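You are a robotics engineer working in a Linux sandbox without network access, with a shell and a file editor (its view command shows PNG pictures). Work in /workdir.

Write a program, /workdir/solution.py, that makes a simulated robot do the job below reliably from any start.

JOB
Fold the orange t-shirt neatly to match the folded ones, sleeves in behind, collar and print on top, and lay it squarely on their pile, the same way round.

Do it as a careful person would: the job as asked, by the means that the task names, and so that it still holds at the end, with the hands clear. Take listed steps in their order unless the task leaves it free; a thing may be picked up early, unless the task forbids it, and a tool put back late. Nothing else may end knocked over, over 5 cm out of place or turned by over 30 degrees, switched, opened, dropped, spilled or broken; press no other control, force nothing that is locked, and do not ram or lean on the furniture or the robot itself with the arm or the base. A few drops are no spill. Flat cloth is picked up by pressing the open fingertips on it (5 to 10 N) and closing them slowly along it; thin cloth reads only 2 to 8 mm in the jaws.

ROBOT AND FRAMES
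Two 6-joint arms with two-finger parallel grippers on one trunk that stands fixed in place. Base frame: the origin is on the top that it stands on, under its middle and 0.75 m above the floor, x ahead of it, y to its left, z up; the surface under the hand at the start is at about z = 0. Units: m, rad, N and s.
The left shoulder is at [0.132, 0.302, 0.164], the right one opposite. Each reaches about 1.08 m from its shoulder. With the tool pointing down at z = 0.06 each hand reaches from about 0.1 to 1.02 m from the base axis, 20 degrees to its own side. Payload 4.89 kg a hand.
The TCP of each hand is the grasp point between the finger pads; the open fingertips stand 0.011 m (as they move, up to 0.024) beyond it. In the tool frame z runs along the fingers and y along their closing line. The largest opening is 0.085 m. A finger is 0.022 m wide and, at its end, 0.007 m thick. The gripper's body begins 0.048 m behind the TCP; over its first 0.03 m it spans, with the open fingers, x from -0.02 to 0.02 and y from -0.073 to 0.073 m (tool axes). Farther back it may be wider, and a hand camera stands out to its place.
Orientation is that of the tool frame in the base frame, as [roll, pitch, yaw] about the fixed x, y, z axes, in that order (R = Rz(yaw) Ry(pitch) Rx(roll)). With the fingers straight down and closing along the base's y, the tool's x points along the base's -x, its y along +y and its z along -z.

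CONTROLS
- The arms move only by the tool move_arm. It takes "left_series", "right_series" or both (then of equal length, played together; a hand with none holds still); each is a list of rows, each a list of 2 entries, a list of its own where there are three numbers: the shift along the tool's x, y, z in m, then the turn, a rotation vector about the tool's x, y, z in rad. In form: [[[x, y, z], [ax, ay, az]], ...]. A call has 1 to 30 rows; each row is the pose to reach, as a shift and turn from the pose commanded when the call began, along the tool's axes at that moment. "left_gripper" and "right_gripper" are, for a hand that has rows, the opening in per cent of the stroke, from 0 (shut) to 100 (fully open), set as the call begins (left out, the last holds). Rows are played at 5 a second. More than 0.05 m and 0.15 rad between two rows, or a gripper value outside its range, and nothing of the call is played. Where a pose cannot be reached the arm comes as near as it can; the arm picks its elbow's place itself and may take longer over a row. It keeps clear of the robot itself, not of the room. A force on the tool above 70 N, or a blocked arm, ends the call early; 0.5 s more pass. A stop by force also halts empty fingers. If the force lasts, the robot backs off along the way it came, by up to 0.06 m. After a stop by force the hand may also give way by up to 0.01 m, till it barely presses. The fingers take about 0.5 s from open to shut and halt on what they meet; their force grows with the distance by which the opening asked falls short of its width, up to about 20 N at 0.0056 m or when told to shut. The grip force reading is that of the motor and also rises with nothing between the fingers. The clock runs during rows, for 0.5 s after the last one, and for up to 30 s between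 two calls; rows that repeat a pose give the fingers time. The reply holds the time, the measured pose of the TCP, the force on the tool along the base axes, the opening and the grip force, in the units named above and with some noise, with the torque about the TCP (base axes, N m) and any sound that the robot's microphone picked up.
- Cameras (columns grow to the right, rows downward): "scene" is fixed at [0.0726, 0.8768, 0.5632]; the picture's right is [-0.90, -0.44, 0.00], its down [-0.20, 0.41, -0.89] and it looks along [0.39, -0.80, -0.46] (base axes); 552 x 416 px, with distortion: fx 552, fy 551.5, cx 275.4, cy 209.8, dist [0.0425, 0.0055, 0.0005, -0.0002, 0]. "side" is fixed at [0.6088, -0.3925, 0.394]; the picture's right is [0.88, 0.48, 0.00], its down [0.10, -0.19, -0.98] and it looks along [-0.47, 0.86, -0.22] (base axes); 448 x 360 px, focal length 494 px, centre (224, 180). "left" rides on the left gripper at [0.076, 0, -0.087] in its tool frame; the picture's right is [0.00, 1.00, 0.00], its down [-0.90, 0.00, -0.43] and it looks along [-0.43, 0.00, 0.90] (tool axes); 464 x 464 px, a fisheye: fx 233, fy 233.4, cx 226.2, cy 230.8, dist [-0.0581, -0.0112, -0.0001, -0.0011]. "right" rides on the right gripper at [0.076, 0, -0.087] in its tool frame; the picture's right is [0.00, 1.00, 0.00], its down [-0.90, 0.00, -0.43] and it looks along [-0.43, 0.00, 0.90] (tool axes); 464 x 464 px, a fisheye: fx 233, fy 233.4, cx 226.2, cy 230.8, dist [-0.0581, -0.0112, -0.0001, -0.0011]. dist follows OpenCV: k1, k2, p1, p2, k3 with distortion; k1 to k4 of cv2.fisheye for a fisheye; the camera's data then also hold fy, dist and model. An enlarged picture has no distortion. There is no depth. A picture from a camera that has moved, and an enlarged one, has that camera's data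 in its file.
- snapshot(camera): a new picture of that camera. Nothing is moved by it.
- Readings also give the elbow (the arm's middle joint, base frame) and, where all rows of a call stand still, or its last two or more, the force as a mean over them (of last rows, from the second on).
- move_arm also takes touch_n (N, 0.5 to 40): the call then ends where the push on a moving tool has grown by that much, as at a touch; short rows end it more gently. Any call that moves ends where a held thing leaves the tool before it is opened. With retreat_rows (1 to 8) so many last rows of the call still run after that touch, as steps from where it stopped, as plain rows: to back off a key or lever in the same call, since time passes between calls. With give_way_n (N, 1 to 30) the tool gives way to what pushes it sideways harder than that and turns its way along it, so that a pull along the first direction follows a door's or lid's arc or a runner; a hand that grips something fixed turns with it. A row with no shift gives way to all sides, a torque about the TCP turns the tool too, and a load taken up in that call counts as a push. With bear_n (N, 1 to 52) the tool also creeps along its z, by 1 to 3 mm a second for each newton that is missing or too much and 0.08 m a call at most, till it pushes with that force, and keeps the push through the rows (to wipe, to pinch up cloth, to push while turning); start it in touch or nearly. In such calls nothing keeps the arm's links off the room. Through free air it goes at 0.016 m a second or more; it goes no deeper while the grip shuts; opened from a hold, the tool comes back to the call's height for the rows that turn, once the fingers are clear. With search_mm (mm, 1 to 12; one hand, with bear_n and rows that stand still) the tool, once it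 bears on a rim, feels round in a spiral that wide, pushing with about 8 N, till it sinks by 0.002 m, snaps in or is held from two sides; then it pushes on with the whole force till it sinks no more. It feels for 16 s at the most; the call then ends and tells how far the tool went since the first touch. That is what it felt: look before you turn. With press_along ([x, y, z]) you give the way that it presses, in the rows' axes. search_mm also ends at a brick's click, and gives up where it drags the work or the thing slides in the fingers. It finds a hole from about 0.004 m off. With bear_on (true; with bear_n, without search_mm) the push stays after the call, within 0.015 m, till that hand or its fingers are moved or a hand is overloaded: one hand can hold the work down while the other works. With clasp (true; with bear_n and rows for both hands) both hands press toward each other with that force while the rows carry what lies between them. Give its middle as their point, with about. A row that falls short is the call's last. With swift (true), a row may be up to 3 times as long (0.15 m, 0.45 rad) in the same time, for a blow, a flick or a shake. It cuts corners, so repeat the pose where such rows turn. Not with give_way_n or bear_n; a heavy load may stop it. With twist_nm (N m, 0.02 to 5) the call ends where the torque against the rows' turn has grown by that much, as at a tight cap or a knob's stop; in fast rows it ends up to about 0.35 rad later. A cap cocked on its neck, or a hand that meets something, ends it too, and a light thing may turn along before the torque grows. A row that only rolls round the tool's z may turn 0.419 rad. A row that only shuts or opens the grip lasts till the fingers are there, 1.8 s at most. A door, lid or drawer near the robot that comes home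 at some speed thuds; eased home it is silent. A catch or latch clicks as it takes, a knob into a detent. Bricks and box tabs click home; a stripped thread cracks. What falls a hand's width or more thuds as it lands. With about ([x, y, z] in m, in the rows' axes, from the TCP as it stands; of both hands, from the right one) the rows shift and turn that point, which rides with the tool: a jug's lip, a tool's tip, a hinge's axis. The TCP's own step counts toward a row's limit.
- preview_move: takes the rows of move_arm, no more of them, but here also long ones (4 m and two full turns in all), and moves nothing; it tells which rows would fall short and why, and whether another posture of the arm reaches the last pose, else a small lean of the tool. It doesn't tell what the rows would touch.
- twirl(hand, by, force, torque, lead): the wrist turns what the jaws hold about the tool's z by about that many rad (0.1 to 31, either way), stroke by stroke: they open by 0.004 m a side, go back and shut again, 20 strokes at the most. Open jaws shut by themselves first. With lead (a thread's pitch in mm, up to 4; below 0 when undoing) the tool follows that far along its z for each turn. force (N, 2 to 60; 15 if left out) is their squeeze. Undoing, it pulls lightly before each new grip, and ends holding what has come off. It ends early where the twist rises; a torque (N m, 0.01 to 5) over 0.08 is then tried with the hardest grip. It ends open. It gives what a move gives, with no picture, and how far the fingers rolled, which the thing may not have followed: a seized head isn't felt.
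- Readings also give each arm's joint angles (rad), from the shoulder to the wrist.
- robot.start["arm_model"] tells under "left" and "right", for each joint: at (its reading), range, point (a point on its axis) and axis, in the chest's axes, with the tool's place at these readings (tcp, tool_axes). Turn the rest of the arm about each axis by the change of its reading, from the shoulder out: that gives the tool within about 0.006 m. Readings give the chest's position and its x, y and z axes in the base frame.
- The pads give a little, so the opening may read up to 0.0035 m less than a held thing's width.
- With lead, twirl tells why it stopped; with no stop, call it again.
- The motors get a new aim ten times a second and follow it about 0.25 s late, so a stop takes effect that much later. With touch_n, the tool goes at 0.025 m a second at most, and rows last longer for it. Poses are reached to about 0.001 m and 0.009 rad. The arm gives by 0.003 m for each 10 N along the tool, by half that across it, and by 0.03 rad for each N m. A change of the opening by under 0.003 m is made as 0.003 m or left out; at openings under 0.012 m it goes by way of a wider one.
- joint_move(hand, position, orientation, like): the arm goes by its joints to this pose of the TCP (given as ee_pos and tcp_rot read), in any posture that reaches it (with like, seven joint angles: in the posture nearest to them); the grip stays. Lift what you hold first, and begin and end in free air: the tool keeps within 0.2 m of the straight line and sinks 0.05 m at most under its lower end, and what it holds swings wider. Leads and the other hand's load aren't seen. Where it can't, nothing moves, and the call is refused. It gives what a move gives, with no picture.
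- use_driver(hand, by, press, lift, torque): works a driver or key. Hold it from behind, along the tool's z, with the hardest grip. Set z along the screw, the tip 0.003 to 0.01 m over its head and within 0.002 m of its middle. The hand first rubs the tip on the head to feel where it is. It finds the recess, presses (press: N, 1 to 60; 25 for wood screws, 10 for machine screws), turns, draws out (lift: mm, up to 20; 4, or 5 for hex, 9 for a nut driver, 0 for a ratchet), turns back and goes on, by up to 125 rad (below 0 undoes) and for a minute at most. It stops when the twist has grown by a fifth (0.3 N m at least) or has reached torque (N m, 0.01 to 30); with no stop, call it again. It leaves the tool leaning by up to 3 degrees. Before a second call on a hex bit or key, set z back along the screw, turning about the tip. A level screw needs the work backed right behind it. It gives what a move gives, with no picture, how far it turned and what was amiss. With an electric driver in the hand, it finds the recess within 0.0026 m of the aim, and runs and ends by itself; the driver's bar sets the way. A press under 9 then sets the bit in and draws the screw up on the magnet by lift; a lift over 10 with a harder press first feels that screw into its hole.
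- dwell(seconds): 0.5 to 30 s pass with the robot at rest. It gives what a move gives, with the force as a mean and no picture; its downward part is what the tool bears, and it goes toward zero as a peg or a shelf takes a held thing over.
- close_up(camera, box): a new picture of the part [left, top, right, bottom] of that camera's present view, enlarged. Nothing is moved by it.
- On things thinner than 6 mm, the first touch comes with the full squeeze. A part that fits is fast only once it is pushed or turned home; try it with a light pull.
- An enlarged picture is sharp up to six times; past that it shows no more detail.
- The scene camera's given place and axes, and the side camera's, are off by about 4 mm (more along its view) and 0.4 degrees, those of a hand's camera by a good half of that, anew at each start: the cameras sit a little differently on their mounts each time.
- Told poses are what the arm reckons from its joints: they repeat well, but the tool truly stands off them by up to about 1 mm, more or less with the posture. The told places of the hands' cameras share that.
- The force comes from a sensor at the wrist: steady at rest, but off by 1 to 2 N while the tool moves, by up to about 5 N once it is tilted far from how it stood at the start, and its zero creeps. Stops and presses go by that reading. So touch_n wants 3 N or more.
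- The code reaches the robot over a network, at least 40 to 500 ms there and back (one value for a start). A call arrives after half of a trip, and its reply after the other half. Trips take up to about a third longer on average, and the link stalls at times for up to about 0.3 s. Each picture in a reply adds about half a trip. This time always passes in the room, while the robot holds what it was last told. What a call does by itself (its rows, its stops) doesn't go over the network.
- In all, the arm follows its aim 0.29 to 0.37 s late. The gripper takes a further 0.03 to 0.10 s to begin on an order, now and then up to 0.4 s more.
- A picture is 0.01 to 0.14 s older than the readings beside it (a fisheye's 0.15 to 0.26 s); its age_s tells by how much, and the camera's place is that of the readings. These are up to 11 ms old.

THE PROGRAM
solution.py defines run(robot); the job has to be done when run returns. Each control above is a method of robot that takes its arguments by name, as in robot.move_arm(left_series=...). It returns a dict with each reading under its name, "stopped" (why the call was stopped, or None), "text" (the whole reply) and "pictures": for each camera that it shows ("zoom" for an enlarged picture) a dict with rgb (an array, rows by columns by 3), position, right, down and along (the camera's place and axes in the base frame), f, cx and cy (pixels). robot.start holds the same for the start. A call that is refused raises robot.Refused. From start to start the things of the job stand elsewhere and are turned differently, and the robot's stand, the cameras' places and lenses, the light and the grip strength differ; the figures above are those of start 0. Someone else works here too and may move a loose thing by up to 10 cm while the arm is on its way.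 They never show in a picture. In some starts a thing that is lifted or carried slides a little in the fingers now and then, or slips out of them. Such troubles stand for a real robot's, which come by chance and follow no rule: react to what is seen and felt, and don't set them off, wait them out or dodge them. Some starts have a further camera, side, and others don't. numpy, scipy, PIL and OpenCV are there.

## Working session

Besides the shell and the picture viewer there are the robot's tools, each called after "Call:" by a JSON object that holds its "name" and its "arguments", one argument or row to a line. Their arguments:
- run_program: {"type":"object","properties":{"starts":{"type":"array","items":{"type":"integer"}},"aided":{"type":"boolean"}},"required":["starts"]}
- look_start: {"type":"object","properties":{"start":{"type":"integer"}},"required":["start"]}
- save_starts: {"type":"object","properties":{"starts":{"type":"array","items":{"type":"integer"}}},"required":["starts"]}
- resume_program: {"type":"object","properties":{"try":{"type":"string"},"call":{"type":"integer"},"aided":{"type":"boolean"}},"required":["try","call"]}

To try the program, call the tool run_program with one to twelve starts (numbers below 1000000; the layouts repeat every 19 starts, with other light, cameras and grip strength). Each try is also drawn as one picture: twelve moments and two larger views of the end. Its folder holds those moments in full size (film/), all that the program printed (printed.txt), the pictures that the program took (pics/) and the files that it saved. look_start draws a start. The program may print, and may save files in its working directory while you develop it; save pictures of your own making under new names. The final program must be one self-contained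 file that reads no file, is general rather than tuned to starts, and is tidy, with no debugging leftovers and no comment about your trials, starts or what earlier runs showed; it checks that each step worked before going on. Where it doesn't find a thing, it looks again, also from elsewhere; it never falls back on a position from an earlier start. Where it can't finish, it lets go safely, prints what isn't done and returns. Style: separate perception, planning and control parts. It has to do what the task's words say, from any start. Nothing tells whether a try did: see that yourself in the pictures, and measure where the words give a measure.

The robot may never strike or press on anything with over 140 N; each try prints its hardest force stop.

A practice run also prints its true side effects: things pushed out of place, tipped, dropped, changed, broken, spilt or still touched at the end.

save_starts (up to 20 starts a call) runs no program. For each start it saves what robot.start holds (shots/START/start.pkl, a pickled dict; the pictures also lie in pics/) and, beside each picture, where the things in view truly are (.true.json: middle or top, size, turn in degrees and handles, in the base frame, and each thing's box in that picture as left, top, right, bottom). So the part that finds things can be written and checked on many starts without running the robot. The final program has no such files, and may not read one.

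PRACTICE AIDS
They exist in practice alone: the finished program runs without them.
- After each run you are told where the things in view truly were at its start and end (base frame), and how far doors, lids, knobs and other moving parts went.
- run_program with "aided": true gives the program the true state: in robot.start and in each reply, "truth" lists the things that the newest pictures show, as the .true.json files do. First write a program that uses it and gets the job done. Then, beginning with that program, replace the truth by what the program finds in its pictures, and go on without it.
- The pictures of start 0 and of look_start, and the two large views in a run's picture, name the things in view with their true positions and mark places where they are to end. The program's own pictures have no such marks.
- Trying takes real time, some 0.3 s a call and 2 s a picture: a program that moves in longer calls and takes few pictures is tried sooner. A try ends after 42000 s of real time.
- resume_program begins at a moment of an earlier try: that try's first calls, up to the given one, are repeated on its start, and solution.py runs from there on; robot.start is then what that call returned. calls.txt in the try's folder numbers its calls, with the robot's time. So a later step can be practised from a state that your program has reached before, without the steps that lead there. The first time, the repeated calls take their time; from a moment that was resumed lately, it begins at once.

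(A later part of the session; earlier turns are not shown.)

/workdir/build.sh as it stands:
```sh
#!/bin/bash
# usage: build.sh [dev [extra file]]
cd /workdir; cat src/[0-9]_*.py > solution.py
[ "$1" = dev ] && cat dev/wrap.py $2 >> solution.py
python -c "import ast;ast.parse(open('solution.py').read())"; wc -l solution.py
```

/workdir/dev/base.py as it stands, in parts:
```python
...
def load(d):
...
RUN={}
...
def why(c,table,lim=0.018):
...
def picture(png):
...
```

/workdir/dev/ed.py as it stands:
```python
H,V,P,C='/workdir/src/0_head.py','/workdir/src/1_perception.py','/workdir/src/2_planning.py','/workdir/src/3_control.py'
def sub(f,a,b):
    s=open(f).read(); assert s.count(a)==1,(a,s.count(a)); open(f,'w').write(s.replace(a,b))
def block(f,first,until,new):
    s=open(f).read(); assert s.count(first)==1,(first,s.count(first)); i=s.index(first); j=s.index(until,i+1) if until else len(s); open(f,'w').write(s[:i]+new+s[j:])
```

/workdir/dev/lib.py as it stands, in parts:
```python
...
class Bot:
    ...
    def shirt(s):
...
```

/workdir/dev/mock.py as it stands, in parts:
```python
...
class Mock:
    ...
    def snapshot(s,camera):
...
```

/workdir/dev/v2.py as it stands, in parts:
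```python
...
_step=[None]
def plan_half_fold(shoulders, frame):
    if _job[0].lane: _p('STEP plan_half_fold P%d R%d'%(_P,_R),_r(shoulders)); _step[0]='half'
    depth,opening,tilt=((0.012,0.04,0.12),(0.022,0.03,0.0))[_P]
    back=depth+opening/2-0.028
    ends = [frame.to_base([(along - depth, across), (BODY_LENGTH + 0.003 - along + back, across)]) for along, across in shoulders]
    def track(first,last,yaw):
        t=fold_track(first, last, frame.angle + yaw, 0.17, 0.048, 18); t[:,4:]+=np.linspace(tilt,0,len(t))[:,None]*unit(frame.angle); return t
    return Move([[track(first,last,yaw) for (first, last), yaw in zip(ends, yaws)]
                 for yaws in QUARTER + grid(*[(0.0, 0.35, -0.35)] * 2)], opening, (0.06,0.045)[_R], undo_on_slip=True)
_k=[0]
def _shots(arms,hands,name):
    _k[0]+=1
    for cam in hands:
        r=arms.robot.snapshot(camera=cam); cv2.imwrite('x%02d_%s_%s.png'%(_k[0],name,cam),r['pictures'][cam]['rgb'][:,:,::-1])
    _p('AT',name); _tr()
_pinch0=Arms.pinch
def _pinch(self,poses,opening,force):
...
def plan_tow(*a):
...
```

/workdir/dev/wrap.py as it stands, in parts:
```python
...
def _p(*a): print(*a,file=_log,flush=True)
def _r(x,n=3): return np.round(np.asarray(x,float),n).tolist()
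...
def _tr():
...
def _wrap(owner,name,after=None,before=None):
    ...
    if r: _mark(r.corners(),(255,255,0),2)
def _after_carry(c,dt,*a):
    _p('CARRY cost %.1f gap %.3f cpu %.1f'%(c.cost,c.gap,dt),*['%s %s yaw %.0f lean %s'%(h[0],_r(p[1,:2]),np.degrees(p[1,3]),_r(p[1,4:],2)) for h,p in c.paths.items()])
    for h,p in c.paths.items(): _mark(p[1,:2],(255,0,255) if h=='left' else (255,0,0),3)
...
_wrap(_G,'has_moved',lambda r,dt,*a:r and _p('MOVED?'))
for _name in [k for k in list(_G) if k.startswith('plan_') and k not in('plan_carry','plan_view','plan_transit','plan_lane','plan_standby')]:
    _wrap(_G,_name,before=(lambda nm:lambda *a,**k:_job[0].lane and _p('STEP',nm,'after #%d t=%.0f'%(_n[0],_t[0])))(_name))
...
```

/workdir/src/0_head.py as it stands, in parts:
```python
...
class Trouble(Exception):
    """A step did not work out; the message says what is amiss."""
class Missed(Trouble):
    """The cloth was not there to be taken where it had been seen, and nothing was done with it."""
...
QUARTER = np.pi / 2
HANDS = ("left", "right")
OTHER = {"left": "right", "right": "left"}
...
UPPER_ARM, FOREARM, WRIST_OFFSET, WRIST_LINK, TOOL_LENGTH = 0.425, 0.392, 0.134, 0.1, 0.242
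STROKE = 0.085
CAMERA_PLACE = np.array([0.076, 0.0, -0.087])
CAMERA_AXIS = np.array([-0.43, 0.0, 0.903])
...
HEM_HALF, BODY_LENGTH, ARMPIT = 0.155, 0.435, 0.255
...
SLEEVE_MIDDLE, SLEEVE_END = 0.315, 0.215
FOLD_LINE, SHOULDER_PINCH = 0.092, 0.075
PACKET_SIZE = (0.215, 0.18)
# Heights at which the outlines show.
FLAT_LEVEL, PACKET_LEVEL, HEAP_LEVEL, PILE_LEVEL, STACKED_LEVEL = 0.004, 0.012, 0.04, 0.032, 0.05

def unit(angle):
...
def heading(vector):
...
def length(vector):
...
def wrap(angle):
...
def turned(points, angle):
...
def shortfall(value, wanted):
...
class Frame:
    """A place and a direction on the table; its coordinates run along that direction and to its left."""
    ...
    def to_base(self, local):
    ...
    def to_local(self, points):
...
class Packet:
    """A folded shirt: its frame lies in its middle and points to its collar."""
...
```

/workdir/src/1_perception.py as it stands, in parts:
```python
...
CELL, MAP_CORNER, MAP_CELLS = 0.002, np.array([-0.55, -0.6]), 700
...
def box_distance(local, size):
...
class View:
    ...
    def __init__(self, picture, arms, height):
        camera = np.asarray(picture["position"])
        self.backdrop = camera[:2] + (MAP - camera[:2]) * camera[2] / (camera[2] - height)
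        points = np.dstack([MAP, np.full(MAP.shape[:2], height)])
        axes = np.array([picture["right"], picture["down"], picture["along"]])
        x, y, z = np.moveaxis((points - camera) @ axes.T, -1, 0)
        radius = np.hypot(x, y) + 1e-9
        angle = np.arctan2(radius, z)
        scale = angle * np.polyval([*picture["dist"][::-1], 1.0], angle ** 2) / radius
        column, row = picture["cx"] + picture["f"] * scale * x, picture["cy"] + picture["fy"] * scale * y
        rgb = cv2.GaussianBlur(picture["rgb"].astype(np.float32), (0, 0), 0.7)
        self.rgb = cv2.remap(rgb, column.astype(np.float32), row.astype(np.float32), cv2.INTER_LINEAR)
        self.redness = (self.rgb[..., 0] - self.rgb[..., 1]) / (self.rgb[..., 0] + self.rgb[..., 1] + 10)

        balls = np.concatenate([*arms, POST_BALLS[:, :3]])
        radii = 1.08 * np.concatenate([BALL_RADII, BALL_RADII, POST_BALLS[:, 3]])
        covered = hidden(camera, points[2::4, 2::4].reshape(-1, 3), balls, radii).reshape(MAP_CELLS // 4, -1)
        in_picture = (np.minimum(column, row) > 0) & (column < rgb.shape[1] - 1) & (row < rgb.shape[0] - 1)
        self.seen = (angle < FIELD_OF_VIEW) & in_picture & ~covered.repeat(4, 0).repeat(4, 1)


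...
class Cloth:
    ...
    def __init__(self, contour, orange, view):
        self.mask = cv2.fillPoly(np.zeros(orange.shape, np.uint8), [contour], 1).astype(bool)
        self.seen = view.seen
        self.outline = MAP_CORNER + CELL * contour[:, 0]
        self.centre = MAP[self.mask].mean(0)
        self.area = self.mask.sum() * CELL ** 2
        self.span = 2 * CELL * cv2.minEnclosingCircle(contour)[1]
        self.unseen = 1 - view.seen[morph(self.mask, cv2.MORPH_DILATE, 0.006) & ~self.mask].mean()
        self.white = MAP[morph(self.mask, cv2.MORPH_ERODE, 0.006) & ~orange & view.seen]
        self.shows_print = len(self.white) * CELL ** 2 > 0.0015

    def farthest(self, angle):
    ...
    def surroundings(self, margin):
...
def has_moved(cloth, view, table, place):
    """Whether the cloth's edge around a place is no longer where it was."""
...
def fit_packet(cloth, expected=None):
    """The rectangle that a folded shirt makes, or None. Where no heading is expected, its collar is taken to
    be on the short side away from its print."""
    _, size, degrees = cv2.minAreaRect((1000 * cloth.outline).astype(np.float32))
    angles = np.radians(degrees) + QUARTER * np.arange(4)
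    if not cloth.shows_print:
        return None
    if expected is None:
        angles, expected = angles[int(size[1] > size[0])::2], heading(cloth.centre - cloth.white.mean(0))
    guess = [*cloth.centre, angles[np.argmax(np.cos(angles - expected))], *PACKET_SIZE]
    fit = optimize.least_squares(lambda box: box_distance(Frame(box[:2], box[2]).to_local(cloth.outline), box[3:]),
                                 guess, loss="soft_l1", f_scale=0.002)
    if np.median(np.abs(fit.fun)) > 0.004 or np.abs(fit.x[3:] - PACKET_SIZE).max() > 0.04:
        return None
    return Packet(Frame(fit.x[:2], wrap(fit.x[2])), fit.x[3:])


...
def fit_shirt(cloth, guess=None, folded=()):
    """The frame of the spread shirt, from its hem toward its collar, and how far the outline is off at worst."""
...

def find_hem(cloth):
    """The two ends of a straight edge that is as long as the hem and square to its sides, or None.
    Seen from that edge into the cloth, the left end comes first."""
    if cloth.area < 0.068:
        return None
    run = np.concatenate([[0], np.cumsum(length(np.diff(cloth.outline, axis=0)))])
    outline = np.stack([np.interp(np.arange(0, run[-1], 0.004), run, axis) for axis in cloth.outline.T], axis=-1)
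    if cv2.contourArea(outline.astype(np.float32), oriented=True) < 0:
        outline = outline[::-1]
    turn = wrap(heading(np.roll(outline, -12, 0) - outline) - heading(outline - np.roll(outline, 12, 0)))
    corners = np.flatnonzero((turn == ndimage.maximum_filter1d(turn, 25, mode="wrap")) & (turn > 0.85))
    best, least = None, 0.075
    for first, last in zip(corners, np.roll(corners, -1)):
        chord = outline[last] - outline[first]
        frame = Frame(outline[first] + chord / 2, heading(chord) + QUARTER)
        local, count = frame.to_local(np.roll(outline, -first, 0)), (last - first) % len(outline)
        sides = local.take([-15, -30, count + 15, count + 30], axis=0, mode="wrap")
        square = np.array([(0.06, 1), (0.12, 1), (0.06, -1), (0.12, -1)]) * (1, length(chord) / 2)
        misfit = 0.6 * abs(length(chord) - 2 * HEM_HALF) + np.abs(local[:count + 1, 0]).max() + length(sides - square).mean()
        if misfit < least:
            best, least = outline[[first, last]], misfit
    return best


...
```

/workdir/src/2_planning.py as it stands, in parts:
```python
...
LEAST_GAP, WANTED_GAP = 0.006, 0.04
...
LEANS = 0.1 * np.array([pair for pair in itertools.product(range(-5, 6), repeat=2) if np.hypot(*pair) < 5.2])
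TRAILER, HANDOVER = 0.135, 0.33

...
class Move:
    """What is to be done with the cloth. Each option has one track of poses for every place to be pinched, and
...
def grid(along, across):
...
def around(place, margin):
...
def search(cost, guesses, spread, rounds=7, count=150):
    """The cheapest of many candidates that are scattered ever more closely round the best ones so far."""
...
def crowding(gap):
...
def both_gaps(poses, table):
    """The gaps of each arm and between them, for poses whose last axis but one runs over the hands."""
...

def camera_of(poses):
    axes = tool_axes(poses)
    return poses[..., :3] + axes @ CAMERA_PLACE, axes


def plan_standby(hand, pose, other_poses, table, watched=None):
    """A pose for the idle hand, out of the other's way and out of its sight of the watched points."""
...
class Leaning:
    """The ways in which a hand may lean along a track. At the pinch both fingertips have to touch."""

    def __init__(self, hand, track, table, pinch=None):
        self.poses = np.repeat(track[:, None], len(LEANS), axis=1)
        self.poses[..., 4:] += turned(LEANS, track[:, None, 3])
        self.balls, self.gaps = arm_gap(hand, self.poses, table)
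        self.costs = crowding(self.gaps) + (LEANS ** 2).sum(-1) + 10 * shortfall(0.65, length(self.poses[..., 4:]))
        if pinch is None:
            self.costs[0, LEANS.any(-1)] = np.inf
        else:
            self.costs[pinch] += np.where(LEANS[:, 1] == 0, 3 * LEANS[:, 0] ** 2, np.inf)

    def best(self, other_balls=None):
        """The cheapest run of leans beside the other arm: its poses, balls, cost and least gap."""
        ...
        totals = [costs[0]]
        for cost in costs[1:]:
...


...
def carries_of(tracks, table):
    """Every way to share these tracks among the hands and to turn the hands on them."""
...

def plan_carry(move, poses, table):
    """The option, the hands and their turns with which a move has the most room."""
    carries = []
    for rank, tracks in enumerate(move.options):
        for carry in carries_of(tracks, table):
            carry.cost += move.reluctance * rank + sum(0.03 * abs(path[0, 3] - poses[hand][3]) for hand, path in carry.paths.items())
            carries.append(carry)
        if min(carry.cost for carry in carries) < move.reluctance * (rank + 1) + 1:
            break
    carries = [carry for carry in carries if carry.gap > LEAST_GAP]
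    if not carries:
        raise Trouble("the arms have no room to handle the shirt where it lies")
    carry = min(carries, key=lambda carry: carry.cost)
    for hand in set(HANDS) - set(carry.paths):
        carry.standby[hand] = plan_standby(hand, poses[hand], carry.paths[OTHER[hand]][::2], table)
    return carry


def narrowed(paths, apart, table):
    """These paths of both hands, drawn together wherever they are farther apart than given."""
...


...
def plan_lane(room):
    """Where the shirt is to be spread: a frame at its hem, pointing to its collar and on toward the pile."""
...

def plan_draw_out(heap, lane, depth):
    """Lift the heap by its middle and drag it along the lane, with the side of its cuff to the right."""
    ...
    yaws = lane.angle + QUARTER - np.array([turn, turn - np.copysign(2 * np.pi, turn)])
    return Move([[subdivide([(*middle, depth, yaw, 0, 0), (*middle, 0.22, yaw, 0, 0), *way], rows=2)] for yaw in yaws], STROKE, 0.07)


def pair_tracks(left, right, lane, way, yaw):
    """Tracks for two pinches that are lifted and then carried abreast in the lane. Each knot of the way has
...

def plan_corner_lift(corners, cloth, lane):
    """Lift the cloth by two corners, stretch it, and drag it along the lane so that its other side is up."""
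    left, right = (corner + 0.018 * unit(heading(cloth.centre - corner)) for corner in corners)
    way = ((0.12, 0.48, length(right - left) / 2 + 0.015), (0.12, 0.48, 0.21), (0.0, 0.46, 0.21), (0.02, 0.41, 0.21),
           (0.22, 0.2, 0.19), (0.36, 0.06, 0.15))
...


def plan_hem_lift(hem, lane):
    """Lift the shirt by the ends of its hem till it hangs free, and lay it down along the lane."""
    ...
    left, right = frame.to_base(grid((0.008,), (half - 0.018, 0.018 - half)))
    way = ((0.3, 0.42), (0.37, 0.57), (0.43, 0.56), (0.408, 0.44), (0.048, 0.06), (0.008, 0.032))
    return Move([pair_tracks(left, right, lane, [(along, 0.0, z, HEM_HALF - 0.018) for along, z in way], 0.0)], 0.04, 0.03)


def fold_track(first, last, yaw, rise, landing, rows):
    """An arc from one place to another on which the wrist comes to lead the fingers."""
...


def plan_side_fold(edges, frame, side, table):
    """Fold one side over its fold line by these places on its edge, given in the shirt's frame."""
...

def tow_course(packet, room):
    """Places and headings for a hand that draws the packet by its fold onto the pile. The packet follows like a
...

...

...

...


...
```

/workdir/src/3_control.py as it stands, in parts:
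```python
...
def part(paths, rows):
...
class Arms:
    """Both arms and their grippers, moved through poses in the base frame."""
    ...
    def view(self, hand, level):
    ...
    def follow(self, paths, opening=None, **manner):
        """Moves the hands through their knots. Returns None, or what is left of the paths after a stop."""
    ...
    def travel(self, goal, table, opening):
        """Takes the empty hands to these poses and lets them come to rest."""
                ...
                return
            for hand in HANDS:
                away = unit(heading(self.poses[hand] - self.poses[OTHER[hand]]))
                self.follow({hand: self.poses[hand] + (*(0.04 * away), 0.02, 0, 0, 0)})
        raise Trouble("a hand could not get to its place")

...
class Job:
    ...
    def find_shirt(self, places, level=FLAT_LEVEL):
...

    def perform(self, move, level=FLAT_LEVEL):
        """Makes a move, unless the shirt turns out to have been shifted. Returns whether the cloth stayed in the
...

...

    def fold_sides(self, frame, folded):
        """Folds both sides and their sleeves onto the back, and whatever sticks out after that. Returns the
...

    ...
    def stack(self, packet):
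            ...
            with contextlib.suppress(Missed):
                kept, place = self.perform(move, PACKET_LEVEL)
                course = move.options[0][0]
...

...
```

View /workdir/viz/a.png

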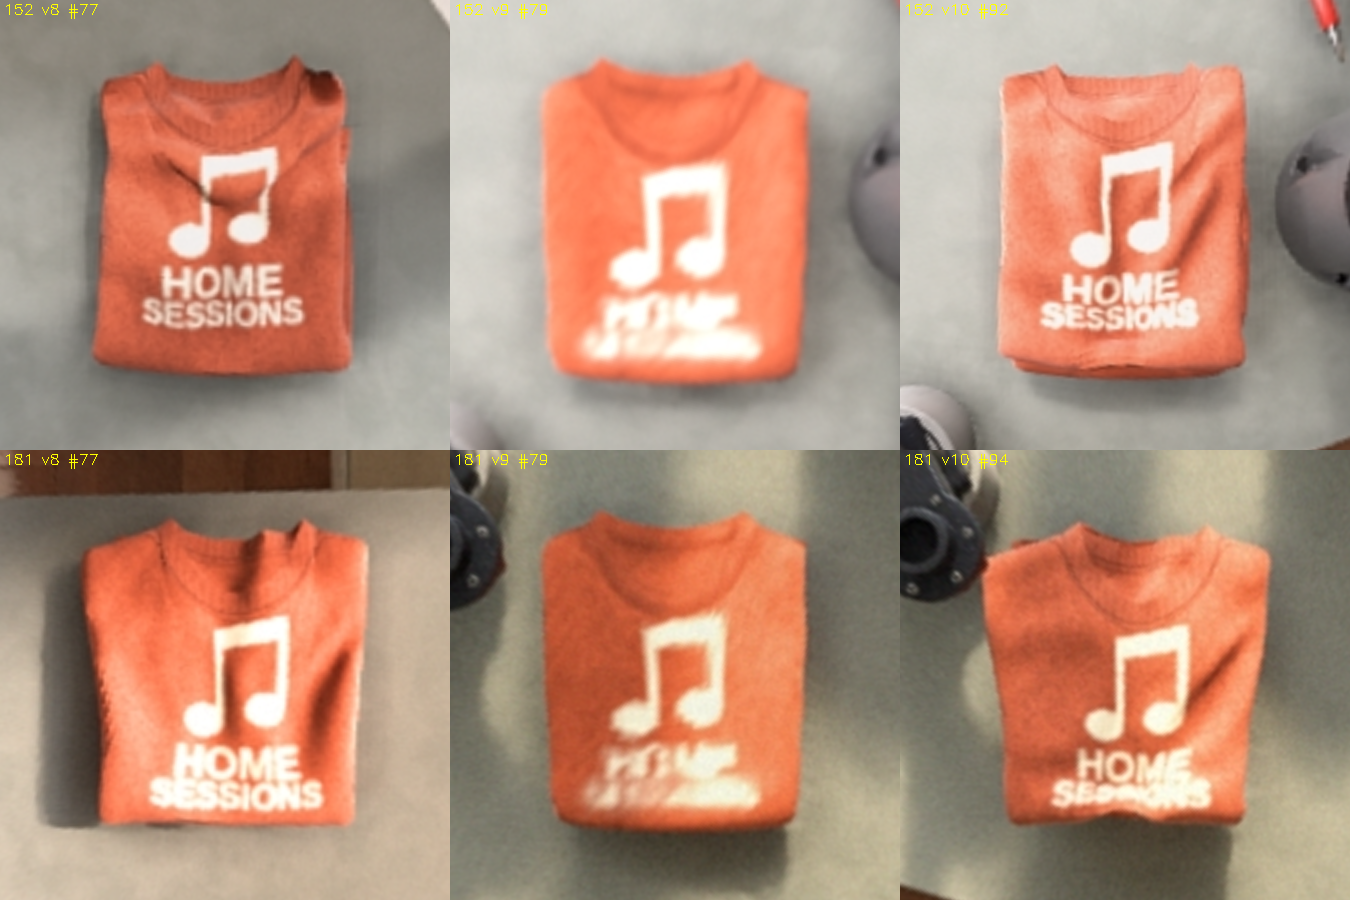

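```bash
cd /workdir; cp -r src src_022; cat > dev/e30.py <<'E'
exec(open('/workdir/dev/ed.py').read())
# --- perception
sub(H,'PACKET_SIZE = (0.215, 0.18)\n','PRINT_MIDDLE, PRINT_SIZE, PACKET_SIZE = (0.285, 0.0), np.array([0.14, 0.09]), (0.215, 0.18)\n')
sub(V,'''        camera = np.asarray(picture["position"])
        self.backdrop''','''        camera, self.level = np.asarray(picture["position"]), height
        self.backdrop''')
sub(V,'        self.seen = view.seen\n','        self.seen, self.level = view.seen, view.level\n')
sub(V,'''        self.shows_print = len(self.white) * CELL ** 2 > 0.0015
''','')
sub(V,'''    if not cloth.shows_print:
''','''    if len(cloth.white) * CELL ** 2 < 0.0015:
''')
sub(V,'''def find_hem(cloth):''','''def is_face_up(cloth, frame):
    on_chest = box_distance(frame.to_local(cloth.white) - PRINT_MIDDLE, PRINT_SIZE) < 0
    return on_chest.sum() * CELL ** 2 > 0.0032


def hem_corners(cloth, frame):
    """The left and the right end of the spread shirt's hem."""
    return np.array([cloth.farthest(frame.angle + np.pi - side * QUARTER / 2) for side in (1, -1)])


def find_hem(cloth):''')
# --- planning
sub(P,'''        self.poses[..., 4:] += turned(LEANS, track[:, None, 3])
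''','''        leans = turned(LEANS, track[:, None, 3])
        self.poses[..., :2] += CLOSED_TIPS * leans
        self.poses[..., 4:] += leans
''')
sub(P,'''self.costs = crowding(self.gaps) + (LEANS ** 2).sum(-1) +''','''self.costs = crowding(self.gaps) + 2 * (LEANS ** 2).sum(-1) +''')
sub(P,'''    """The ways in which a hand may lean along a track. At the pinch both fingertips have to touch."""''','''    """The ways in which a hand may lean about its fingertips along a track. At the pinch both have to touch."""''')
sub(H,'STROKE = 0.085\n','STROKE, CLOSED_TIPS = 0.085, 0.024\n')
sub(P,'''def camera_of(poses):''','''def plan_retreat(poses, table):
    """Poses near the present ones in which both arms have more room."""
    now = np.array([poses[hand] for hand in HANDS])

    def cost(shifts):
        return (crowding(both_gaps(now + shifts, table) - 0.02).sum(0) + 100 * (shifts ** 2).sum((1, 2))
                + 100 * shortfall(shifts[..., 2], 0.0).sum(1))

    return dict(zip(HANDS, now + search(cost, [0 * now], (0.02, 0.02, 0.02, 0, 0, 0), rounds=4, count=60)[0]))


def camera_of(poses):''')
block(P,'def plan_carry(move, poses, table):','def narrowed','''def plan_carry(move, poses, table):
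    """The option, the hands and their turns with which a move has the most room, or None."""
    carries = []
    for rank, tracks in enumerate(move.options):
        for carry in carries_of(tracks, table):
            turning = sum(abs(path[0, 3] - poses[hand][3]) for hand, path in carry.paths.items())
            carry.cost += move.reluctance * rank + 0.03 * turning
            carries += [carry] * bool(carry.gap > LEAST_GAP)
        if any(carry.cost < move.reluctance * (rank + 1) + 1 for carry in carries):
            break
    if not carries:
        return None
    carry = min(carries, key=lambda carry: carry.cost)
    for hand in set(HANDS) - set(carry.paths):
        carry.standby[hand] = plan_standby(hand, poses[hand], carry.paths[OTHER[hand]][::2], table)
    return carry


''')
sub(P,'def plan_draw_out(heap, lane, depth):','def plan_draw_out(heap, lane):')
sub(P,'(*middle, depth, yaw, 0, 0)','(*middle, 0.09, yaw, 0, 0)')
block(P,'def plan_corner_lift(','    way = ((0.12, 0.48, length','''def plan_corner_lift(cloth, side, lane):
    """Lift the cloth by the two corners on the side that points this way, stretch it, and drag it along the lane
    so that its other face is up."""
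    corners = [cloth.farthest(side + turn) for turn in (-QUARTER / 2, QUARTER / 2)]
    left, right = (corner + 0.018 * unit(heading(cloth.centre - corner)) for corner in corners)
''')
block(P,'    way = ((0.3, 0.42), (0.37, 0.57)','def fold_track','''    way = [(0.3, 0.42, 0.018), (0.37, 0.57, 0.018), *[(0.43, 0.56, 0.018)] * 4, (0.42, 0.44, 0.018), (0.048, 0.06, 0.018),
           (0.008, 0.032, 0.028)]
    way = [(along, 0.0, z, HEM_HALF - inset) for along, z, inset in way]
    return Move([pair_tracks(left, right, lane, way, 0.0)], 0.04, 0.03)


def plan_spreading(cloth, frame, lane):
    """Moves that may bring the shirt nearer to lying flat and face down in the lane, the most promising first.
    The frame is given where it lies nearly flat."""
    moves = []
    if cloth.span > HEAP_SPAN:
        hem = find_hem(cloth) if frame is None else None if is_face_up(cloth, frame) else hem_corners(cloth, frame)
        moves += [] if hem is None else [plan_hem_lift(hem, lane)]
        moves += [plan_corner_lift(cloth, lane.angle + np.pi + turn, lane) for turn in (0.0, 0.7, -0.7)]
    return moves + [plan_draw_out(cloth, lane)]


''')
sub(H,'FOLD_LINE, SHOULDER_PINCH = 0.092, 0.075\n','FOLD_LINE, SHOULDER_PINCH, HEAP_SPAN = 0.092, 0.075, 0.26\n')
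block(P,'def plan_half_fold(','def tow_course','''def plan_half_fold(shoulders, frame):
    """Bring the shoulders, given in the shirt's frame, over onto the hem. The outer fingertips are tipped down to
    the table, and the hands may be turned toward the corners."""
    def track(along, across, turn):
        side = np.sign(across)
        first, last = frame.to_base([(along - 0.012, across), (BODY_LENGTH + 0.007 - along, across + 0.006 * side)])
        poses = fold_track(first, last, frame.angle + QUARTER + side * turn, HALF_RISE, 0.048, 18)
        poses[:, 4:] += np.outer(np.linspace(0.12, 0.0, len(poses)), unit(frame.angle + side * turn))
        return poses

    turns = sorted(itertools.product((0.0, 0.4, -0.35, 0.8), repeat=2), key=length)
    options = [[track(*shoulder, turn) for shoulder, turn in zip(shoulders, pair)] for pair in turns]
    return Move(options, 0.04, 0.06, reluctance=0.25, undo_on_slip=True)


''')
sub(P,'TRAILER, HANDOVER = 0.135, 0.33','HALF_RISE, TRAILER, HANDOVER = 0.1, 0.135, 0.33')
# --- control
sub(C,'''            for hand in HANDS:
                away = unit(heading(self.poses[hand] - self.poses[OTHER[hand]]))
                self.follow({hand: self.poses[hand] + (*(0.04 * away), 0.02, 0, 0, 0)})
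''','''            self.follow(plan_retreat(self.poses, table))
''')
block(C,'    def perform(self, move','    def fold_sides','''    def perform(self, *moves):
        """Makes the first of these moves for which there is room, unless the shirt turns out to have been shifted.
        Returns whether the cloth stayed in the fingers, and where they let go."""
        for move in moves:
            carry = plan_carry(move, self.arms.poses, self.table)
            if carry is not None:
                break
        else:
            raise Trouble("the arms have no room to handle the shirt where it lies")
        self.arms.travel(part(carry.paths, 0) | carry.standby, self.table, move.opening)
        hand, path = next(iter(carry.paths.items()))
        if not self.trust_next_look and has_moved(self.shirt, self.arms.view(hand, self.shirt.level), self.table, path[1, :2]):
            self.trust_next_look = True
            raise Missed("the shirt was shifted")
        self.trust_next_look = False
        kept = self.arms.carry(carry, move, self.table)
        return kept, np.mean([self.arms.poses[hand][:2] for hand in carry.paths], axis=0)

    def spread(self):
        """Works the shirt till it lies flat and face down in the lane. Returns its frame."""
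        whole_lane = self.lane.to_base(grid((-0.02, 0.15, 0.32), (-0.23, 0.23)).tolist() + [(0.46, -0.15), (0.46, 0.15)])
        ends = grid((0.0, BODY_LENGTH), (0.0,))
        for _ in range(8):
            frame, misfit = fit_shirt(self.shirt, self.lane)
            if misfit > 0.05:
                frame, misfit = fit_shirt(self.shirt)
            in_lane = length(frame.to_base(ends) - self.lane.to_base(ends)).max() < 0.08
            if misfit < 0.028 and in_lane and not is_face_up(self.shirt, frame):
                return frame
            try:
                kept, place = self.perform(*plan_spreading(self.shirt, frame if misfit < 0.05 else None, self.lane))
                self.find_shirt(whole_lane if kept else around(place, 0.22))
            except Missed:
                self.find_shirt(self.shirt.surroundings(0.08), self.shirt.level)
        raise Trouble("the shirt could not be spread flat")

''')
sub(C,'self.perform(move, PACKET_LEVEL)','self.perform(move)')
sub(H,'FLAT_LEVEL, PACKET_LEVEL, HEAP_LEVEL, PILE_LEVEL, STACKED_LEVEL = 0.004, 0.012, 0.04, 0.032, 0.05','FLAT_LEVEL, PACKET_LEVEL, PILE_LEVEL, STACKED_LEVEL = 0.004, 0.012, 0.032, 0.05')
E
python dev/e30.py; grep -n HEAP_LEVEL src/*.py; cat dev/mock.py | head -50
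```

```text
import sys,os,pickle,numpy as np,cv2,time
from scipy.spatial.transform import Rotation as Rot
i=int(sys.argv[1]); SLIP=[int(x) for x in sys.argv[2:]]
os.makedirs('/tmp/mock_start%d'%i,exist_ok=True); os.chdir('/tmp/mock_start%d'%i)
S={}; exec(open('/workdir/solution.py').read(),S)
start=pickle.load(open('/workdir/shots/%d/start.pkl'%i,'rb')); edges,po,pa,ps,cl,hc=pickle.load(open('/workdir/dev/rooms.pkl','rb'))[i]
MAP,Frame=S['MAP'],S['Frame']; T=S['Table'](edges)
class Mock:
    class Refused(Exception): pass
    def __init__(s):
        s.start=start; s.t=0; s.stage=0; s.o={h:0.085 for h in('left','right')}; s.shut=0; s.nc=0
        s.p={h:np.array(start[h+'_ee_pos']) for h in s.o}; s.R={h:Rot.from_euler('xyz',start[h+'_tcp_rot']).as_matrix() for h in s.o}; s.yaw={h:0. for h in s.o}
    def reply(s,stopped=None):
        r={'t':s.t,'text':'','stopped':stopped}
        for h in s.o:
            r|={h+'_ee_pos':s.p[h].tolist(),h+'_tcp_rot':Rot.from_matrix(s.R[h]).as_euler('xyz').tolist(),h+'_opening':s.o[h],h+'_force':[0,0,0],h+'_joint angles':[0]*6+[S['SIDE'][h]*s.yaw[h]]}
        return r
    def move_arm(s,**k):
        stop=None; hs=[h for h in s.o if h+'_series' in k]; n=len(k[hs[0]+'_series']); assert 1<=n<=30
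        if s.shut and n>6:
            s.nc+=1
            if s.nc in SLIP: n=n//2; stop='the held thing left the tool'
        if 'touch_n' in k: n=max(1,n-1); stop='the force on the tool changed by as much as was asked'
        for h in hs:
            rows=np.array(k[h+'_series']); a=np.concatenate([np.zeros((1,2,3)),rows]); assert np.isfinite(a).all()
            assert np.linalg.norm(np.diff(a[:,0],axis=0),axis=1).max()<=(0.15 if k.get('swift') else 0.05); Rs=Rot.from_rotvec(a[:,1]); assert (Rs[:-1].inv()*Rs[1:]).magnitude().max()<=0.15
            for j in range(1,n+1):
                y=np.arctan2(*-(s.R[h]@Rs[j].as_matrix())[1::-1,0]); s.yaw[h]+=S['wrap'](y-s.yaw[h])
            s.p[h]=s.p[h]+s.R[h]@rows[n-1,0]; s.R[h]=s.R[h]@Rs[n].as_matrix()
            if h+'_gripper' in k:
                g=k[h+'_gripper']; assert 0<=g<=100; s.o[h]=max(0.003,g*0.00085)
                if g==0: s.shut=1
                elif s.shut==1: s.shut=0; s.stage+=1; s.rel=(s.p[h].copy(),s.yaw[h])
                elif s.shut==2: s.shut=0
        if stop and 'left the' in stop: s.o[hs[0]]=0; s.shut=2 if s.stage==5 else 1
        s.t+=0.2*n+0.7; return s.reply(stop)
    def texture(s):
        im=np.zeros((700,700,3),np.uint8)+np.uint8([90,48,25]); im[T.inside(MAP,0.13)>0]=(200,195,195); im[T.inside(MAP)>0]=(128,132,125)
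        def poly(F,P,c=(200,85,55)): cv2.fillPoly(im,[np.round((F.to_base(np.array(P,float))-S['MAP_CORNER'])/0.002).astype(np.int32)],c)
        def box(F,a,b,w,c=(200,85,55)): poly(F,[(a,w),(b,w),(b,-w),(a,-w)],c)
        def packet(F): box(F,-0.11,0.11,0.09); box(F,-0.08,0.02,0.03,(240,240,240))
        packet(Frame(po,pa)); L=S['_job'][0].lane; k=s.stage
        up=[(0,0.155),(0.255,0.16),(0.27,0.17),(0.3,0.21),(0.36,0.2),(0.403,0.125),(0.435,0.055)]; fo=[(0,0.088),(0.418,0.088),(0.435,0.055)]
        def mir(P): return [(a,-b) for a,b in P[::-1]]
        if k==0: F=Frame(hc,1.7); poly(F,0.082*S['unit'](np.arange(20)*np.pi/10)); box(F,0,0.125,0.03)
        if k==1: poly(L,[(0.12,0.11),(0.3,0.08),(0.42,0),(0.3,-0.08),(0.12,-0.11)])
        if k==2: poly(L,[(0.08,0.155),(0.33,0.16),(0.37,0.19),(0.37,-0.19),(0.33,-0.16),(0.08,-0.155)])
        if k==3: poly(L,up+mir(up))
        if k==4: poly(L,fo+mir(up))
        if k==5: poly(L,fo+mir(fo))
```

```bash
cd /workdir; export OMP_NUM_THREADS=1 OPENBLAS_NUM_THREADS=1; cat > dev/t22.py <<'E'
exec(open('/workdir/dev/base.py').read())
for i in map(int,sys.argv[1:]):
    room,old=load(RUN[i]); t=time.time(); lane=plan_lane(room); s='%2d lane %s %.0f (old %s %.0f) %.0fs |'%(i,lane.origin,np.degrees(lane.angle),old.origin,np.degrees(old.angle),time.time()-t)
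    for da in (-5,0,5):
        f=Frame(lane.to_base((-0.006,0.003)),lane.angle+np.radians(da)); t=time.time()
        c=plan_carry(plan_half_fold([(0.42,0.075),(0.42,-0.075)],f),poses,room.table)
        if c is None: s+=' NONE'; continue
        s+=' %.1f/%.3f[%s %.2f]'%(c.cost,c.gap,','.join('%.0f'%np.degrees(wrap(2*(p[1,3]-f.angle-QUARTER))/2) for p in c.paths.values()),max(length(p[:-2,4:]).max() for p in c.paths.values()))
    print(s,flush=True)
E
(python dev/t22.py 0 1 2 3 4 5 6 7 8 9 > /tmp/a.txt &  python dev/t22.py 10 11 12 13 14 15 16 17 18 > /tmp/b.txt; wait); cat /tmp/a.txt /tmp/b.txt
```

```text
 0 lane [0.512 0.226] -127 (old [0.512 0.226] -127) 21s | 0.2/0.025[0,0 0.47] 0.2/0.033[0,0 0.47] 0.4/0.027[0,0 0.47]
 1 lane [0.517 0.128] -135 (old [0.517 0.128] -135) 18s | 1.3/0.016[0,20 0.48] 0.4/0.021[0,0 0.48] 0.6/0.029[0,0 0.48]
10 lane [0.52  0.121] -135 (old [0.521 0.119] -136) 22s | 1.5/0.014[0,0 0.48] 0.5/0.024[0,0 0.48] 0.8/0.029[0,0 0.48]Traceback (most recent call last):
  File "/workdir/dev/t22.py", line 3, in <module>
    room,old=load(RUN[i]); t=time.time(); lane=plan_lane(room); s='%2d lane %s %.0f (old %s %.0f) %.0fs |'%(i,lane.origin,np.degrees(lane.angle),old.origin,np.degrees(old.angle),time.time()-t)
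                  ~~~^^^
KeyError: 11
Traceback (most recent call last):
  File "/workdir/dev/t22.py", line 3, in <module>
    room,old=load(RUN[i]); t=time.time(); lane=plan_lane(room); s='%2d lane %s %.0f (old %s %.0f) %.0fs |'%(i,lane.origin,np.degrees(lane.angle),old.origin,np.degrees(old.angle),time.time()-t)
                  ~~~^^^
KeyError: 2
```

```bash
cd /workdir; export OMP_NUM_THREADS=1 OPENBLAS_NUM_THREADS=1; grep -c "def plan_spreading" src/2_planning.py; sed -i 's/room,old=load(RUN\[i\]); /room,old=load(RUN[i]) if i in RUN else (room_of(i),Frame(np.zeros(2),0)); /' dev/t22.py
(python dev/t22.py 2 3 4 5 6 7 8 9 > /tmp/a.txt &  python dev/t22.py 11 12 13 14 15 16 17 18 > /tmp/b.txt; wait); cat /tmp/a.txt /tmp/b.txt
```

```text
1
 2 lane [0.521 0.119] -136 (old [0. 0.] 0) 20s | 1.6/0.013[0,0 0.48] 0.5/0.023[0,0 0.48] 0.7/0.030[0,0 0.48]
 3 lane [0.462 0.218] -127 (old [0.518 0.189] -135) 22s | 2.6/0.009[0,-23 0.47] 0.9/0.019[0,20 0.47] 0.8/0.028[0,0 0.47]
 4 lane [0.482 0.178] -133 (old [0.522 0.185] -136) 21s | 2.2/0.014[0,-23 0.48] 0.9/0.020[0,20 0.47] 0.8/0.029[0,0 0.47]
 5 lane [0.513 0.234] -127 (old [0.52  0.229] -127) 19s | 0.2/0.028[0,0 0.47] 0.3/0.026[0,0 0.47] 0.5/0.020[0,0 0.47]
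 6 lane [0.521 0.122] -135 (old [0.512 0.109] -142) 20s | 1.5/0.018[-20,0 0.51] 0.5/0.019[0,0 0.48] 0.7/0.029[0,0 0.48]
 7 lane [0.452 0.152] -136 (old [0.452 0.152] -136) 24s | 4.9/0.016[23,20 0.47] 2.8/0.021[23,20 0.47] 1.3/0.021[0,0 0.47]
 8 lane [0.522 0.12 ] -135 (old [0.522 0.12 ] -135) 20s | 1.1/0.016[0,0 0.48] 0.5/0.020[0,0 0.48] 0.7/0.029[0,0 0.48]
 9 lane [0.522 0.119] -135 (old [0.522 0.119] -135) 20s | 1.3/0.015[0,0 0.48] 0.5/0.019[0,0 0.48] 0.7/0.029[0,0 0.48]
11 lane [0.521 0.122] -135 (old [0. 0.] 0) 21s | 1.6/0.012[0,0 0.48] 0.5/0.019[0,0 0.48] 0.7/0.028[0,0 0.48]
12 lane [0.455 0.268] -77 (old [0.34  0.324] -55) 20s | 3.1/0.029[-20,0 0.65] 3.2/0.027[0,0 0.56] 3.0/0.027[0,0 0.56]
13 lane [0.509 0.241] -127 (old [0.509 0.241] -127) 19s | 0.3/0.028[0,0 0.47] 0.3/0.024[0,0 0.47] 0.5/0.035[0,0 0.47]
14 lane [0.517 0.12 ] -136 (old [0. 0.] 0) 21s | 1.8/0.021[0,-23 0.48] 0.6/0.019[0,0 0.48] 0.7/0.027[0,0 0.48]
15 lane [0.479 0.21 ] -129 (old [0.479 0.21 ] -129) 21s | 1.2/0.020[0,-23 0.47] 0.6/0.021[0,0 0.47] 0.8/0.028[0,0 0.47]
16 lane [0.522 0.238] -131 (old [0.522 0.238] -131) 21s | 0.2/0.030[0,0 0.47] 0.3/0.023[0,0 0.47] 0.3/0.038[0,0 0.47]
17 lane [0.456 0.148] -135 (old [0.456 0.148] -135) 22s | 4.7/0.021[23,20 0.47] 2.6/0.023[23,20 0.47] 1.5/0.015[0,0 0.48]
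18 lane [0.519 0.122] -135 (old [0. 0.] 0) 21s | 1.5/0.018[0,-23 0.48] 0.5/0.023[0,0 0.48] 0.7/0.029[0,0 0.48]
```

```bash
cd /workdir; export OMP_NUM_THREADS=1 OPENBLAS_NUM_THREADS=1; cat > dev/t23.py <<'E'
exec(open('/workdir/dev/base.py').read())
for i,lanes in ((12,[(0.455,0.268,-77),(0.34,0.324,-55)]),(3,[(0.462,0.218,-127),(0.518,0.189,-135)]),(4,[(0.482,0.178,-133),(0.522,0.185,-136)])):
    room,old=load(RUN[i]); print(i,RUN[i],'pile',room.pile.frame.origin,np.degrees(room.pile.frame.angle),[(round(np.degrees(heading(n))),round(d,3),w) for n,d,w in room.table.edges])
    for x,y,a in lanes:
        lane=Frame(np.array([x,y]),np.radians(a)); print(' lane',x,y,a)
        moves=dict(half=plan_half_fold([(0.42,0.075),(0.42,-0.075)],lane),hem=plan_hem_lift(lane.to_base(grid((0.09,),(0.15,-0.15))),lane),tow=plan_tow(Packet(Frame(lane.to_base((0.1,0)),lane.angle+np.pi),np.array([0.212,0.178])),room))
        for side in (1,-1): moves['side%d'%side]=plan_side_fold([(0.012, side * HEM_HALF), (SLEEVE_MIDDLE, side * SLEEVE_END)], lane, side, room.table)
        for n,m in moves.items():
            c=plan_carry(m,poses,room.table); print('   ',n,c and ('%.1f %.3f lean %.2f'%(c.cost,c.gap,max(length(p[:-2,4:]).max() for p in c.paths.values())),why(c,room.table,0.025)))
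E
python dev/t23.py
```

```text
12 022_start221 pile [ 0.18  -0.069] 2.010478068100596 [(180, np.float64(0.072), False), (0, np.float64(0.728), True), (90, np.float64(0.645), False)]
 lane 0.455 0.268 -77
    half ('3.1 0.027 lean 0.56', [])
    hem ('2.5 0.024 lean 0.32', ['r slack 0.024 k9/24 b7'])
    tow ('0.0 0.031 lean 0.00', [])
    side1 ('0.1 0.033 lean 0.47', [])
    side-1 ('0.1 0.064 lean 0.47', [])
 lane 0.34 0.324 -55
    half ('6.0 0.017 lean 0.43', ['apart 0.021 k20 b33 b35'])
    hem ('2.7 0.024 lean 0.36', ['apart 0.024 k22 b6 b48'])
    tow ('0.1 0.031 lean 0.00', [])
    side1 ('0.2 0.026 lean 0.48', [])
    side-1 ('0.2 0.030 lean 0.47', [])
3 022_start174 pile [-0.224 -0.025] -47.971668319383866 [(44, np.float64(0.546), False), (134, np.float64(0.372), False), (-46, np.float64(0.426), True)]
 lane 0.462 0.218 -127
    half ('0.9 0.022 lean 0.47', ['l post 0.022 k1/22 b51'])
    hem ('0.4 0.028 lean 0.10', [])
    tow ('3.6 0.033 lean 0.10', [])
    side1 ('1.4 0.022 lean 0.47', ['r win 0.022 k3/14 b29'])
    side-1 ('1.2 0.028 lean 0.47', [])
 lane 0.518 0.189 -135
    half ('0.8 0.024 lean 0.48', ['l post 0.024 k1/22 b51'])
    hem ('2.9 0.014 lean 0.30', ['r win 0.014 k1/24 b26'])
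    tow ('3.6 0.033 lean 0.10', [])
    side1 ('1.9 0.025 lean 0.50', ['r win 0.025 k1/14 b27'])
    side-1 ('0.7 0.022 lean 0.47', ['r post 0.022 k1/14 b51'])
4 022_start156 pile [-0.242 -0.004] -51.242170390650735 [(44, np.float64(0.547), False), (134, np.float64(0.379), False), (-46, np.float64(0.428), True)]
 lane 0.482 0.178 -133
    half ('0.9 0.018 lean 0.47', ['l post 0.018 k1/22 b51'])
    hem ('1.4 0.019 lean 0.22', ['r win 0.019 k1/24 b27'])
    tow ('3.8 0.024 lean 0.14', ['l post 0.024 k24/26 b26'])
    side1 ('1.5 0.024 lean 0.47', ['r win 0.024 k0/14 b29'])
    side-1 ('1.1 0.017 lean 0.47', ['r post 0.017 k1/14 b51', 'r win 0.024 k12/14 b29'])
 lane 0.522 0.185 -136
    half ('0.8 0.024 lean 0.48', ['l post 0.024 k1/22 b51'])
    hem ('2.7 0.015 lean 0.30', ['r win 0.015 k1/24 b26'])
    tow ('3.9 0.022 lean 0.14', ['l post 0.022 k25/27 b26'])
    side1 ('1.7 0.019 lean 0.47', ['r win 0.019 k0/14 b29'])
    side-1 ('0.6 0.020 lean 0.47', ['r win 0.020 k12/14 b29'])
```

```bash
cd /workdir; export OMP_NUM_THREADS=1 OPENBLAS_NUM_THREADS=1; cat > dev/v3.py <<'E'
_S=int(_os.getcwd().split('start')[-1]); _K=(_S//19)%2
HALF_RISE=(0.08,0.12)[_K]
_step=[None]
_ph=plan_half_fold
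def plan_half_fold(shoulders, frame):
    if _job[0].lane: _p('HALF rise',HALF_RISE,_r(shoulders)); _step[0]='half'
    return _ph(shoulders,frame)
_k=[0]
def _shots(arms,hands,name):
    _k[0]+=1
    for cam in hands:
        r=arms.robot.snapshot(camera=cam); cv2.imwrite('x%02d_%s_%s.png'%(_k[0],name,cam),r['pictures'][cam]['rgb'][:,:,::-1])
    _p('AT',name); _tr()
_rel0=Arms.release
def _release(self,way_out,opening):
    if _step[0] is None: return _rel0(self,way_out,opening)
    step,_step[0]=_step[0],None
    _shots(self,way_out,step+'_before'); _rel0(self,way_out,opening)
Arms.release=_release
_pt=plan_tow
def plan_tow(*a):
    _step[0]='tow'; return _pt(*a)
E
sed -i "s/^def _after_carry(c,dt,\*a):/def _after_carry(c,dt,*a):\n    if c is None: return _p('CARRY none')/" dev/wrap.py
sed -i "s/'plan_lane','plan_standby')\]/'plan_lane','plan_standby','plan_draw_out','plan_corner_lift','plan_hem_lift')]/" dev/wrap.py
cat >> dev/wrap.py <<'E'
_wrap(_G,'plan_spreading',lambda r,dt,*a:_p('STEP',('plan_draw_out','?','?','plan_corner_lift','plan_hem_lift')[len(r)-1],'after #%d t=%.0f'%(_n[0],_t[0])))
E
sed -i "s/'plan_draw_out','plan_corner_lift','plan_hem_lift')\]/'plan_draw_out','plan_corner_lift','plan_hem_lift','plan_spreading')]/" dev/wrap.py
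./build.sh dev dev/v3.py; (python dev/mock.py 7 & python dev/mock.py 12; wait); for i in 7 12; do grep -v '^  ' /tmp/mock_start$i/log.txt | cut -c1-150; done
```

```text
1448 solution.py
37 s real, t=132
44 s real, t=147
Mon Dec 28 16:18:35 2026
TABLE ['45:0.448', '135:0.382', '-45:0.440w']
FOUND v01 #7 c=[0.245, 0.17] area=0.022 span=0.199 unseen=0.00 white=0
PACKET None
FOUND v02 #9 c=[-0.288, -0.051] area=0.036 span=0.266 unseen=0.00 white=1463
PACKET ([-0.287, -0.051], -11.8, [0.207, 0.17])
LANE [0.475, 0.099] -143
FIT () [0.33, 0.204] -166.7 misfit 0.271
FIT () [0.16, 0.167] 9.7 misfit 0.272
STEP plan_draw_out after #9 t=10
CARRY cost 0.0 gap 0.069 cpu 0.1 r [0.246, 0.159] yaw -40 lean [0.0, 0.0]
FOUND v03 #19 c=[0.287, -0.044] area=0.046 span=0.340 unseen=0.00 white=0
FIT () [0.385, 0.032] -143.3 misfit 0.149
FIT () [0.201, 0.007] -43.8 misfit 0.243
STEP plan_corner_lift after #19 t=30
CARRY cost 3.0 gap 0.017 cpu 1.7 r [0.427, -0.06] yaw -53 lean [-0.06, 0.08] l [0.309, 0.096] yaw -53 lean [0.0, 0.0]
FOUND v04 #31 c=[0.292, -0.04] area=0.097 span=0.453 unseen=0.00 white=0
FIT () [0.415, 0.052] -143.1 misfit 0.128
FIT () [0.199, 0.098] -56.9 misfit 0.095
STEP plan_hem_lift after #31 t=53
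CARRY cost 2.5 gap 0.019 cpu 0.6 r [0.483, -0.068] yaw 37 lean [-0.16, -0.12] l [0.321, 0.155] yaw 37 lean [0.0, 0.0]
FOUND v05 #44 c=[0.3, -0.032] area=0.146 span=0.516 unseen=0.02 white=0
FIT () [0.475, 0.1] -142.9 misfit 0.006
STEP plan_side_fold after #44 t=77
CARRY cost 0.5 gap 0.026 cpu 0.2 l [0.554, -0.024] yaw 37 lean [0.0, 0.0] r [0.353, -0.247] yaw 37 lean [-0.08, -0.06]
FOUND v06 #54 c=[0.277, -0.001] area=0.113 span=0.490 unseen=0.02 white=0
FIT {1} [0.474, 0.102] -142.7 misfit 0.005
STEP plan_side_fold after #54 t=91
CARRY cost 1.4 gap 0.014 cpu 0.2 l [0.377, 0.208] yaw 37 lean [0.0, 0.0] r [0.108, 0.074] yaw 37 lean [0.24, 0.18]
FOUND v07 #64 c=[0.302, -0.033] area=0.079 span=0.465 unseen=0.00 white=0
FIT {1, -1} [0.477, 0.099] -143.0 misfit 0.005
HALF rise 0.08 [[0.432, 0.075], [0.433, -0.075]]
STEP plan_half_fold after #64 t=104
CARRY cost 5.8 gap 0.020 cpu 10.6 r [0.193, -0.215] yaw 173 lean [0.28, -0.16] l [0.097, -0.096] yaw -33 lean [0.02, -0.16]
AT half_before
FOUND v08 #76 c=[0.39, 0.036] area=0.040 span=0.280 unseen=0.00 white=1551
PACKET ([0.39, 0.035], 37.2, [0.22, 0.18])
FOUND v09 #78 c=[-0.288, -0.051] area=0.036 span=0.266 unseen=0.00 white=1454
PACKET ([-0.288, -0.051], -11.7, [0.208, 0.17])
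STEP plan_tow after #78 t=127
CARRY cost 0.6 gap 0.021 cpu 0.1 r [0.309, -0.026] yaw 127 lean [0.0, 0.0]
AT tow_before
FOUND v10 #89 c=[-0.288, -0.051] area=0.033 span=0.253 unseen=0.00 white=1314
PACKET ([-0.288, -0.051], -11.7, [0.197, 0.161])
Mon Dec 28 16:18:36 2026
TABLE ['90:0.657', '-180:0.073', '1:0.738w']
FOUND v01 #7 c=[0.455, 0.505] area=0.022 span=0.198 unseen=0.00 white=0
PACKET None
FOUND v02 #9 c=[0.181, -0.07] area=0.036 span=0.268 unseen=0.00 white=1397
PACKET ([0.181, -0.07], 1.1, [0.208, 0.172])
LANE [0.467, 0.266] -78
FIT () [0.391, 0.582] -43.2 misfit 0.251
FIT () [0.453, 0.422] 87.2 misfit 0.202
STEP plan_draw_out after #9 t=8
CARRY cost 0.0 gap 0.057 cpu 0.1 l [0.456, 0.495] yaw -40 lean [0.0, 0.0]
FOUND v03 #18 c=[0.516, 0.037] area=0.046 span=0.341 unseen=0.00 white=0
FIT () [0.487, 0.158] -78.0 misfit 0.144
FIT () [0.439, -0.021] 23.0 misfit 0.239
STEP plan_corner_lift after #18 t=24
CARRY cost 1.9 gap 0.021 cpu 1.2 l [0.595, 0.157] yaw 12 lean [0.1, 0.02] r [0.399, 0.116] yaw 12 lean [0.0, 0.0]
FOUND v04 #31 c=[0.515, 0.043] area=0.097 span=0.456 unseen=0.00 white=0
FIT () [0.482, 0.193] -77.9 misfit 0.130
FIT () [0.35, 0.017] 8.0 misfit 0.096
STEP plan_hem_lift after #31 t=47
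CARRY cost 2.7 gap 0.023 cpu 0.5 r [0.621, 0.208] yaw 102 lean [0.0, 0.0] l [0.349, 0.151] yaw -78 lean [0.0, 0.0]
FOUND v05 #42 c=[0.513, 0.053] area=0.147 span=0.516 unseen=0.00 white=0
FIT () [0.466, 0.268] -77.7 misfit 0.007
STEP plan_side_fold after #42 t=68
CARRY cost 0.0 gap 0.041 cpu 0.3 l [0.612, 0.286] yaw -78 lean [0.0, 0.0] r [0.727, 0.01] yaw 12 lean [0.0, 0.0]
FOUND v06 #52 c=[0.474, 0.045] area=0.114 span=0.490 unseen=0.00 white=0
FIT {1} [0.464, 0.268] -77.9 misfit 0.006
STEP plan_side_fold after #52 t=82
CARRY cost 0.0 gap 0.069 cpu 0.3 l [0.327, 0.227] yaw -78 lean [0.0, 0.0] r [0.333, -0.076] yaw -78 lean [0.0, 0.0]
FOUND v07 #62 c=[0.512, 0.055] area=0.080 span=0.466 unseen=0.00 white=0
FIT {1, -1} [0.467, 0.269] -78.0 misfit 0.005
HALF rise 0.08 [[0.433, 0.075], [0.433, -0.075]]
STEP plan_half_fold after #62 t=96
CARRY cost 3.3 gap 0.027 cpu 6.9 l [0.63, -0.127] yaw 12 lean [0.12, -0.1] r [0.479, -0.159] yaw 12 lean [-0.07, -0.14]
AT half_before
FOUND v08 #74 c=[0.489, 0.163] area=0.041 span=0.282 unseen=0.00 white=1560
PACKET ([0.489, 0.163], 102.1, [0.221, 0.18])
FOUND v09 #76 c=[0.181, -0.07] area=0.037 span=0.268 unseen=0.00 white=1420
PACKET ([0.181, -0.07], 1.2, [0.208, 0.172])
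STEP plan_tow after #76 t=114
CARRY cost 0.0 gap 0.030 cpu 0.1 l [0.51, 0.063] yaw 12 lean [0.0, 0.0]
AT tow_before
FOUND v10 #88 c=[0.181, -0.07] area=0.032 span=0.251 unseen=0.00 white=1287
PACKET ([0.181, -0.07], 1.3, [0.196, 0.16])
```

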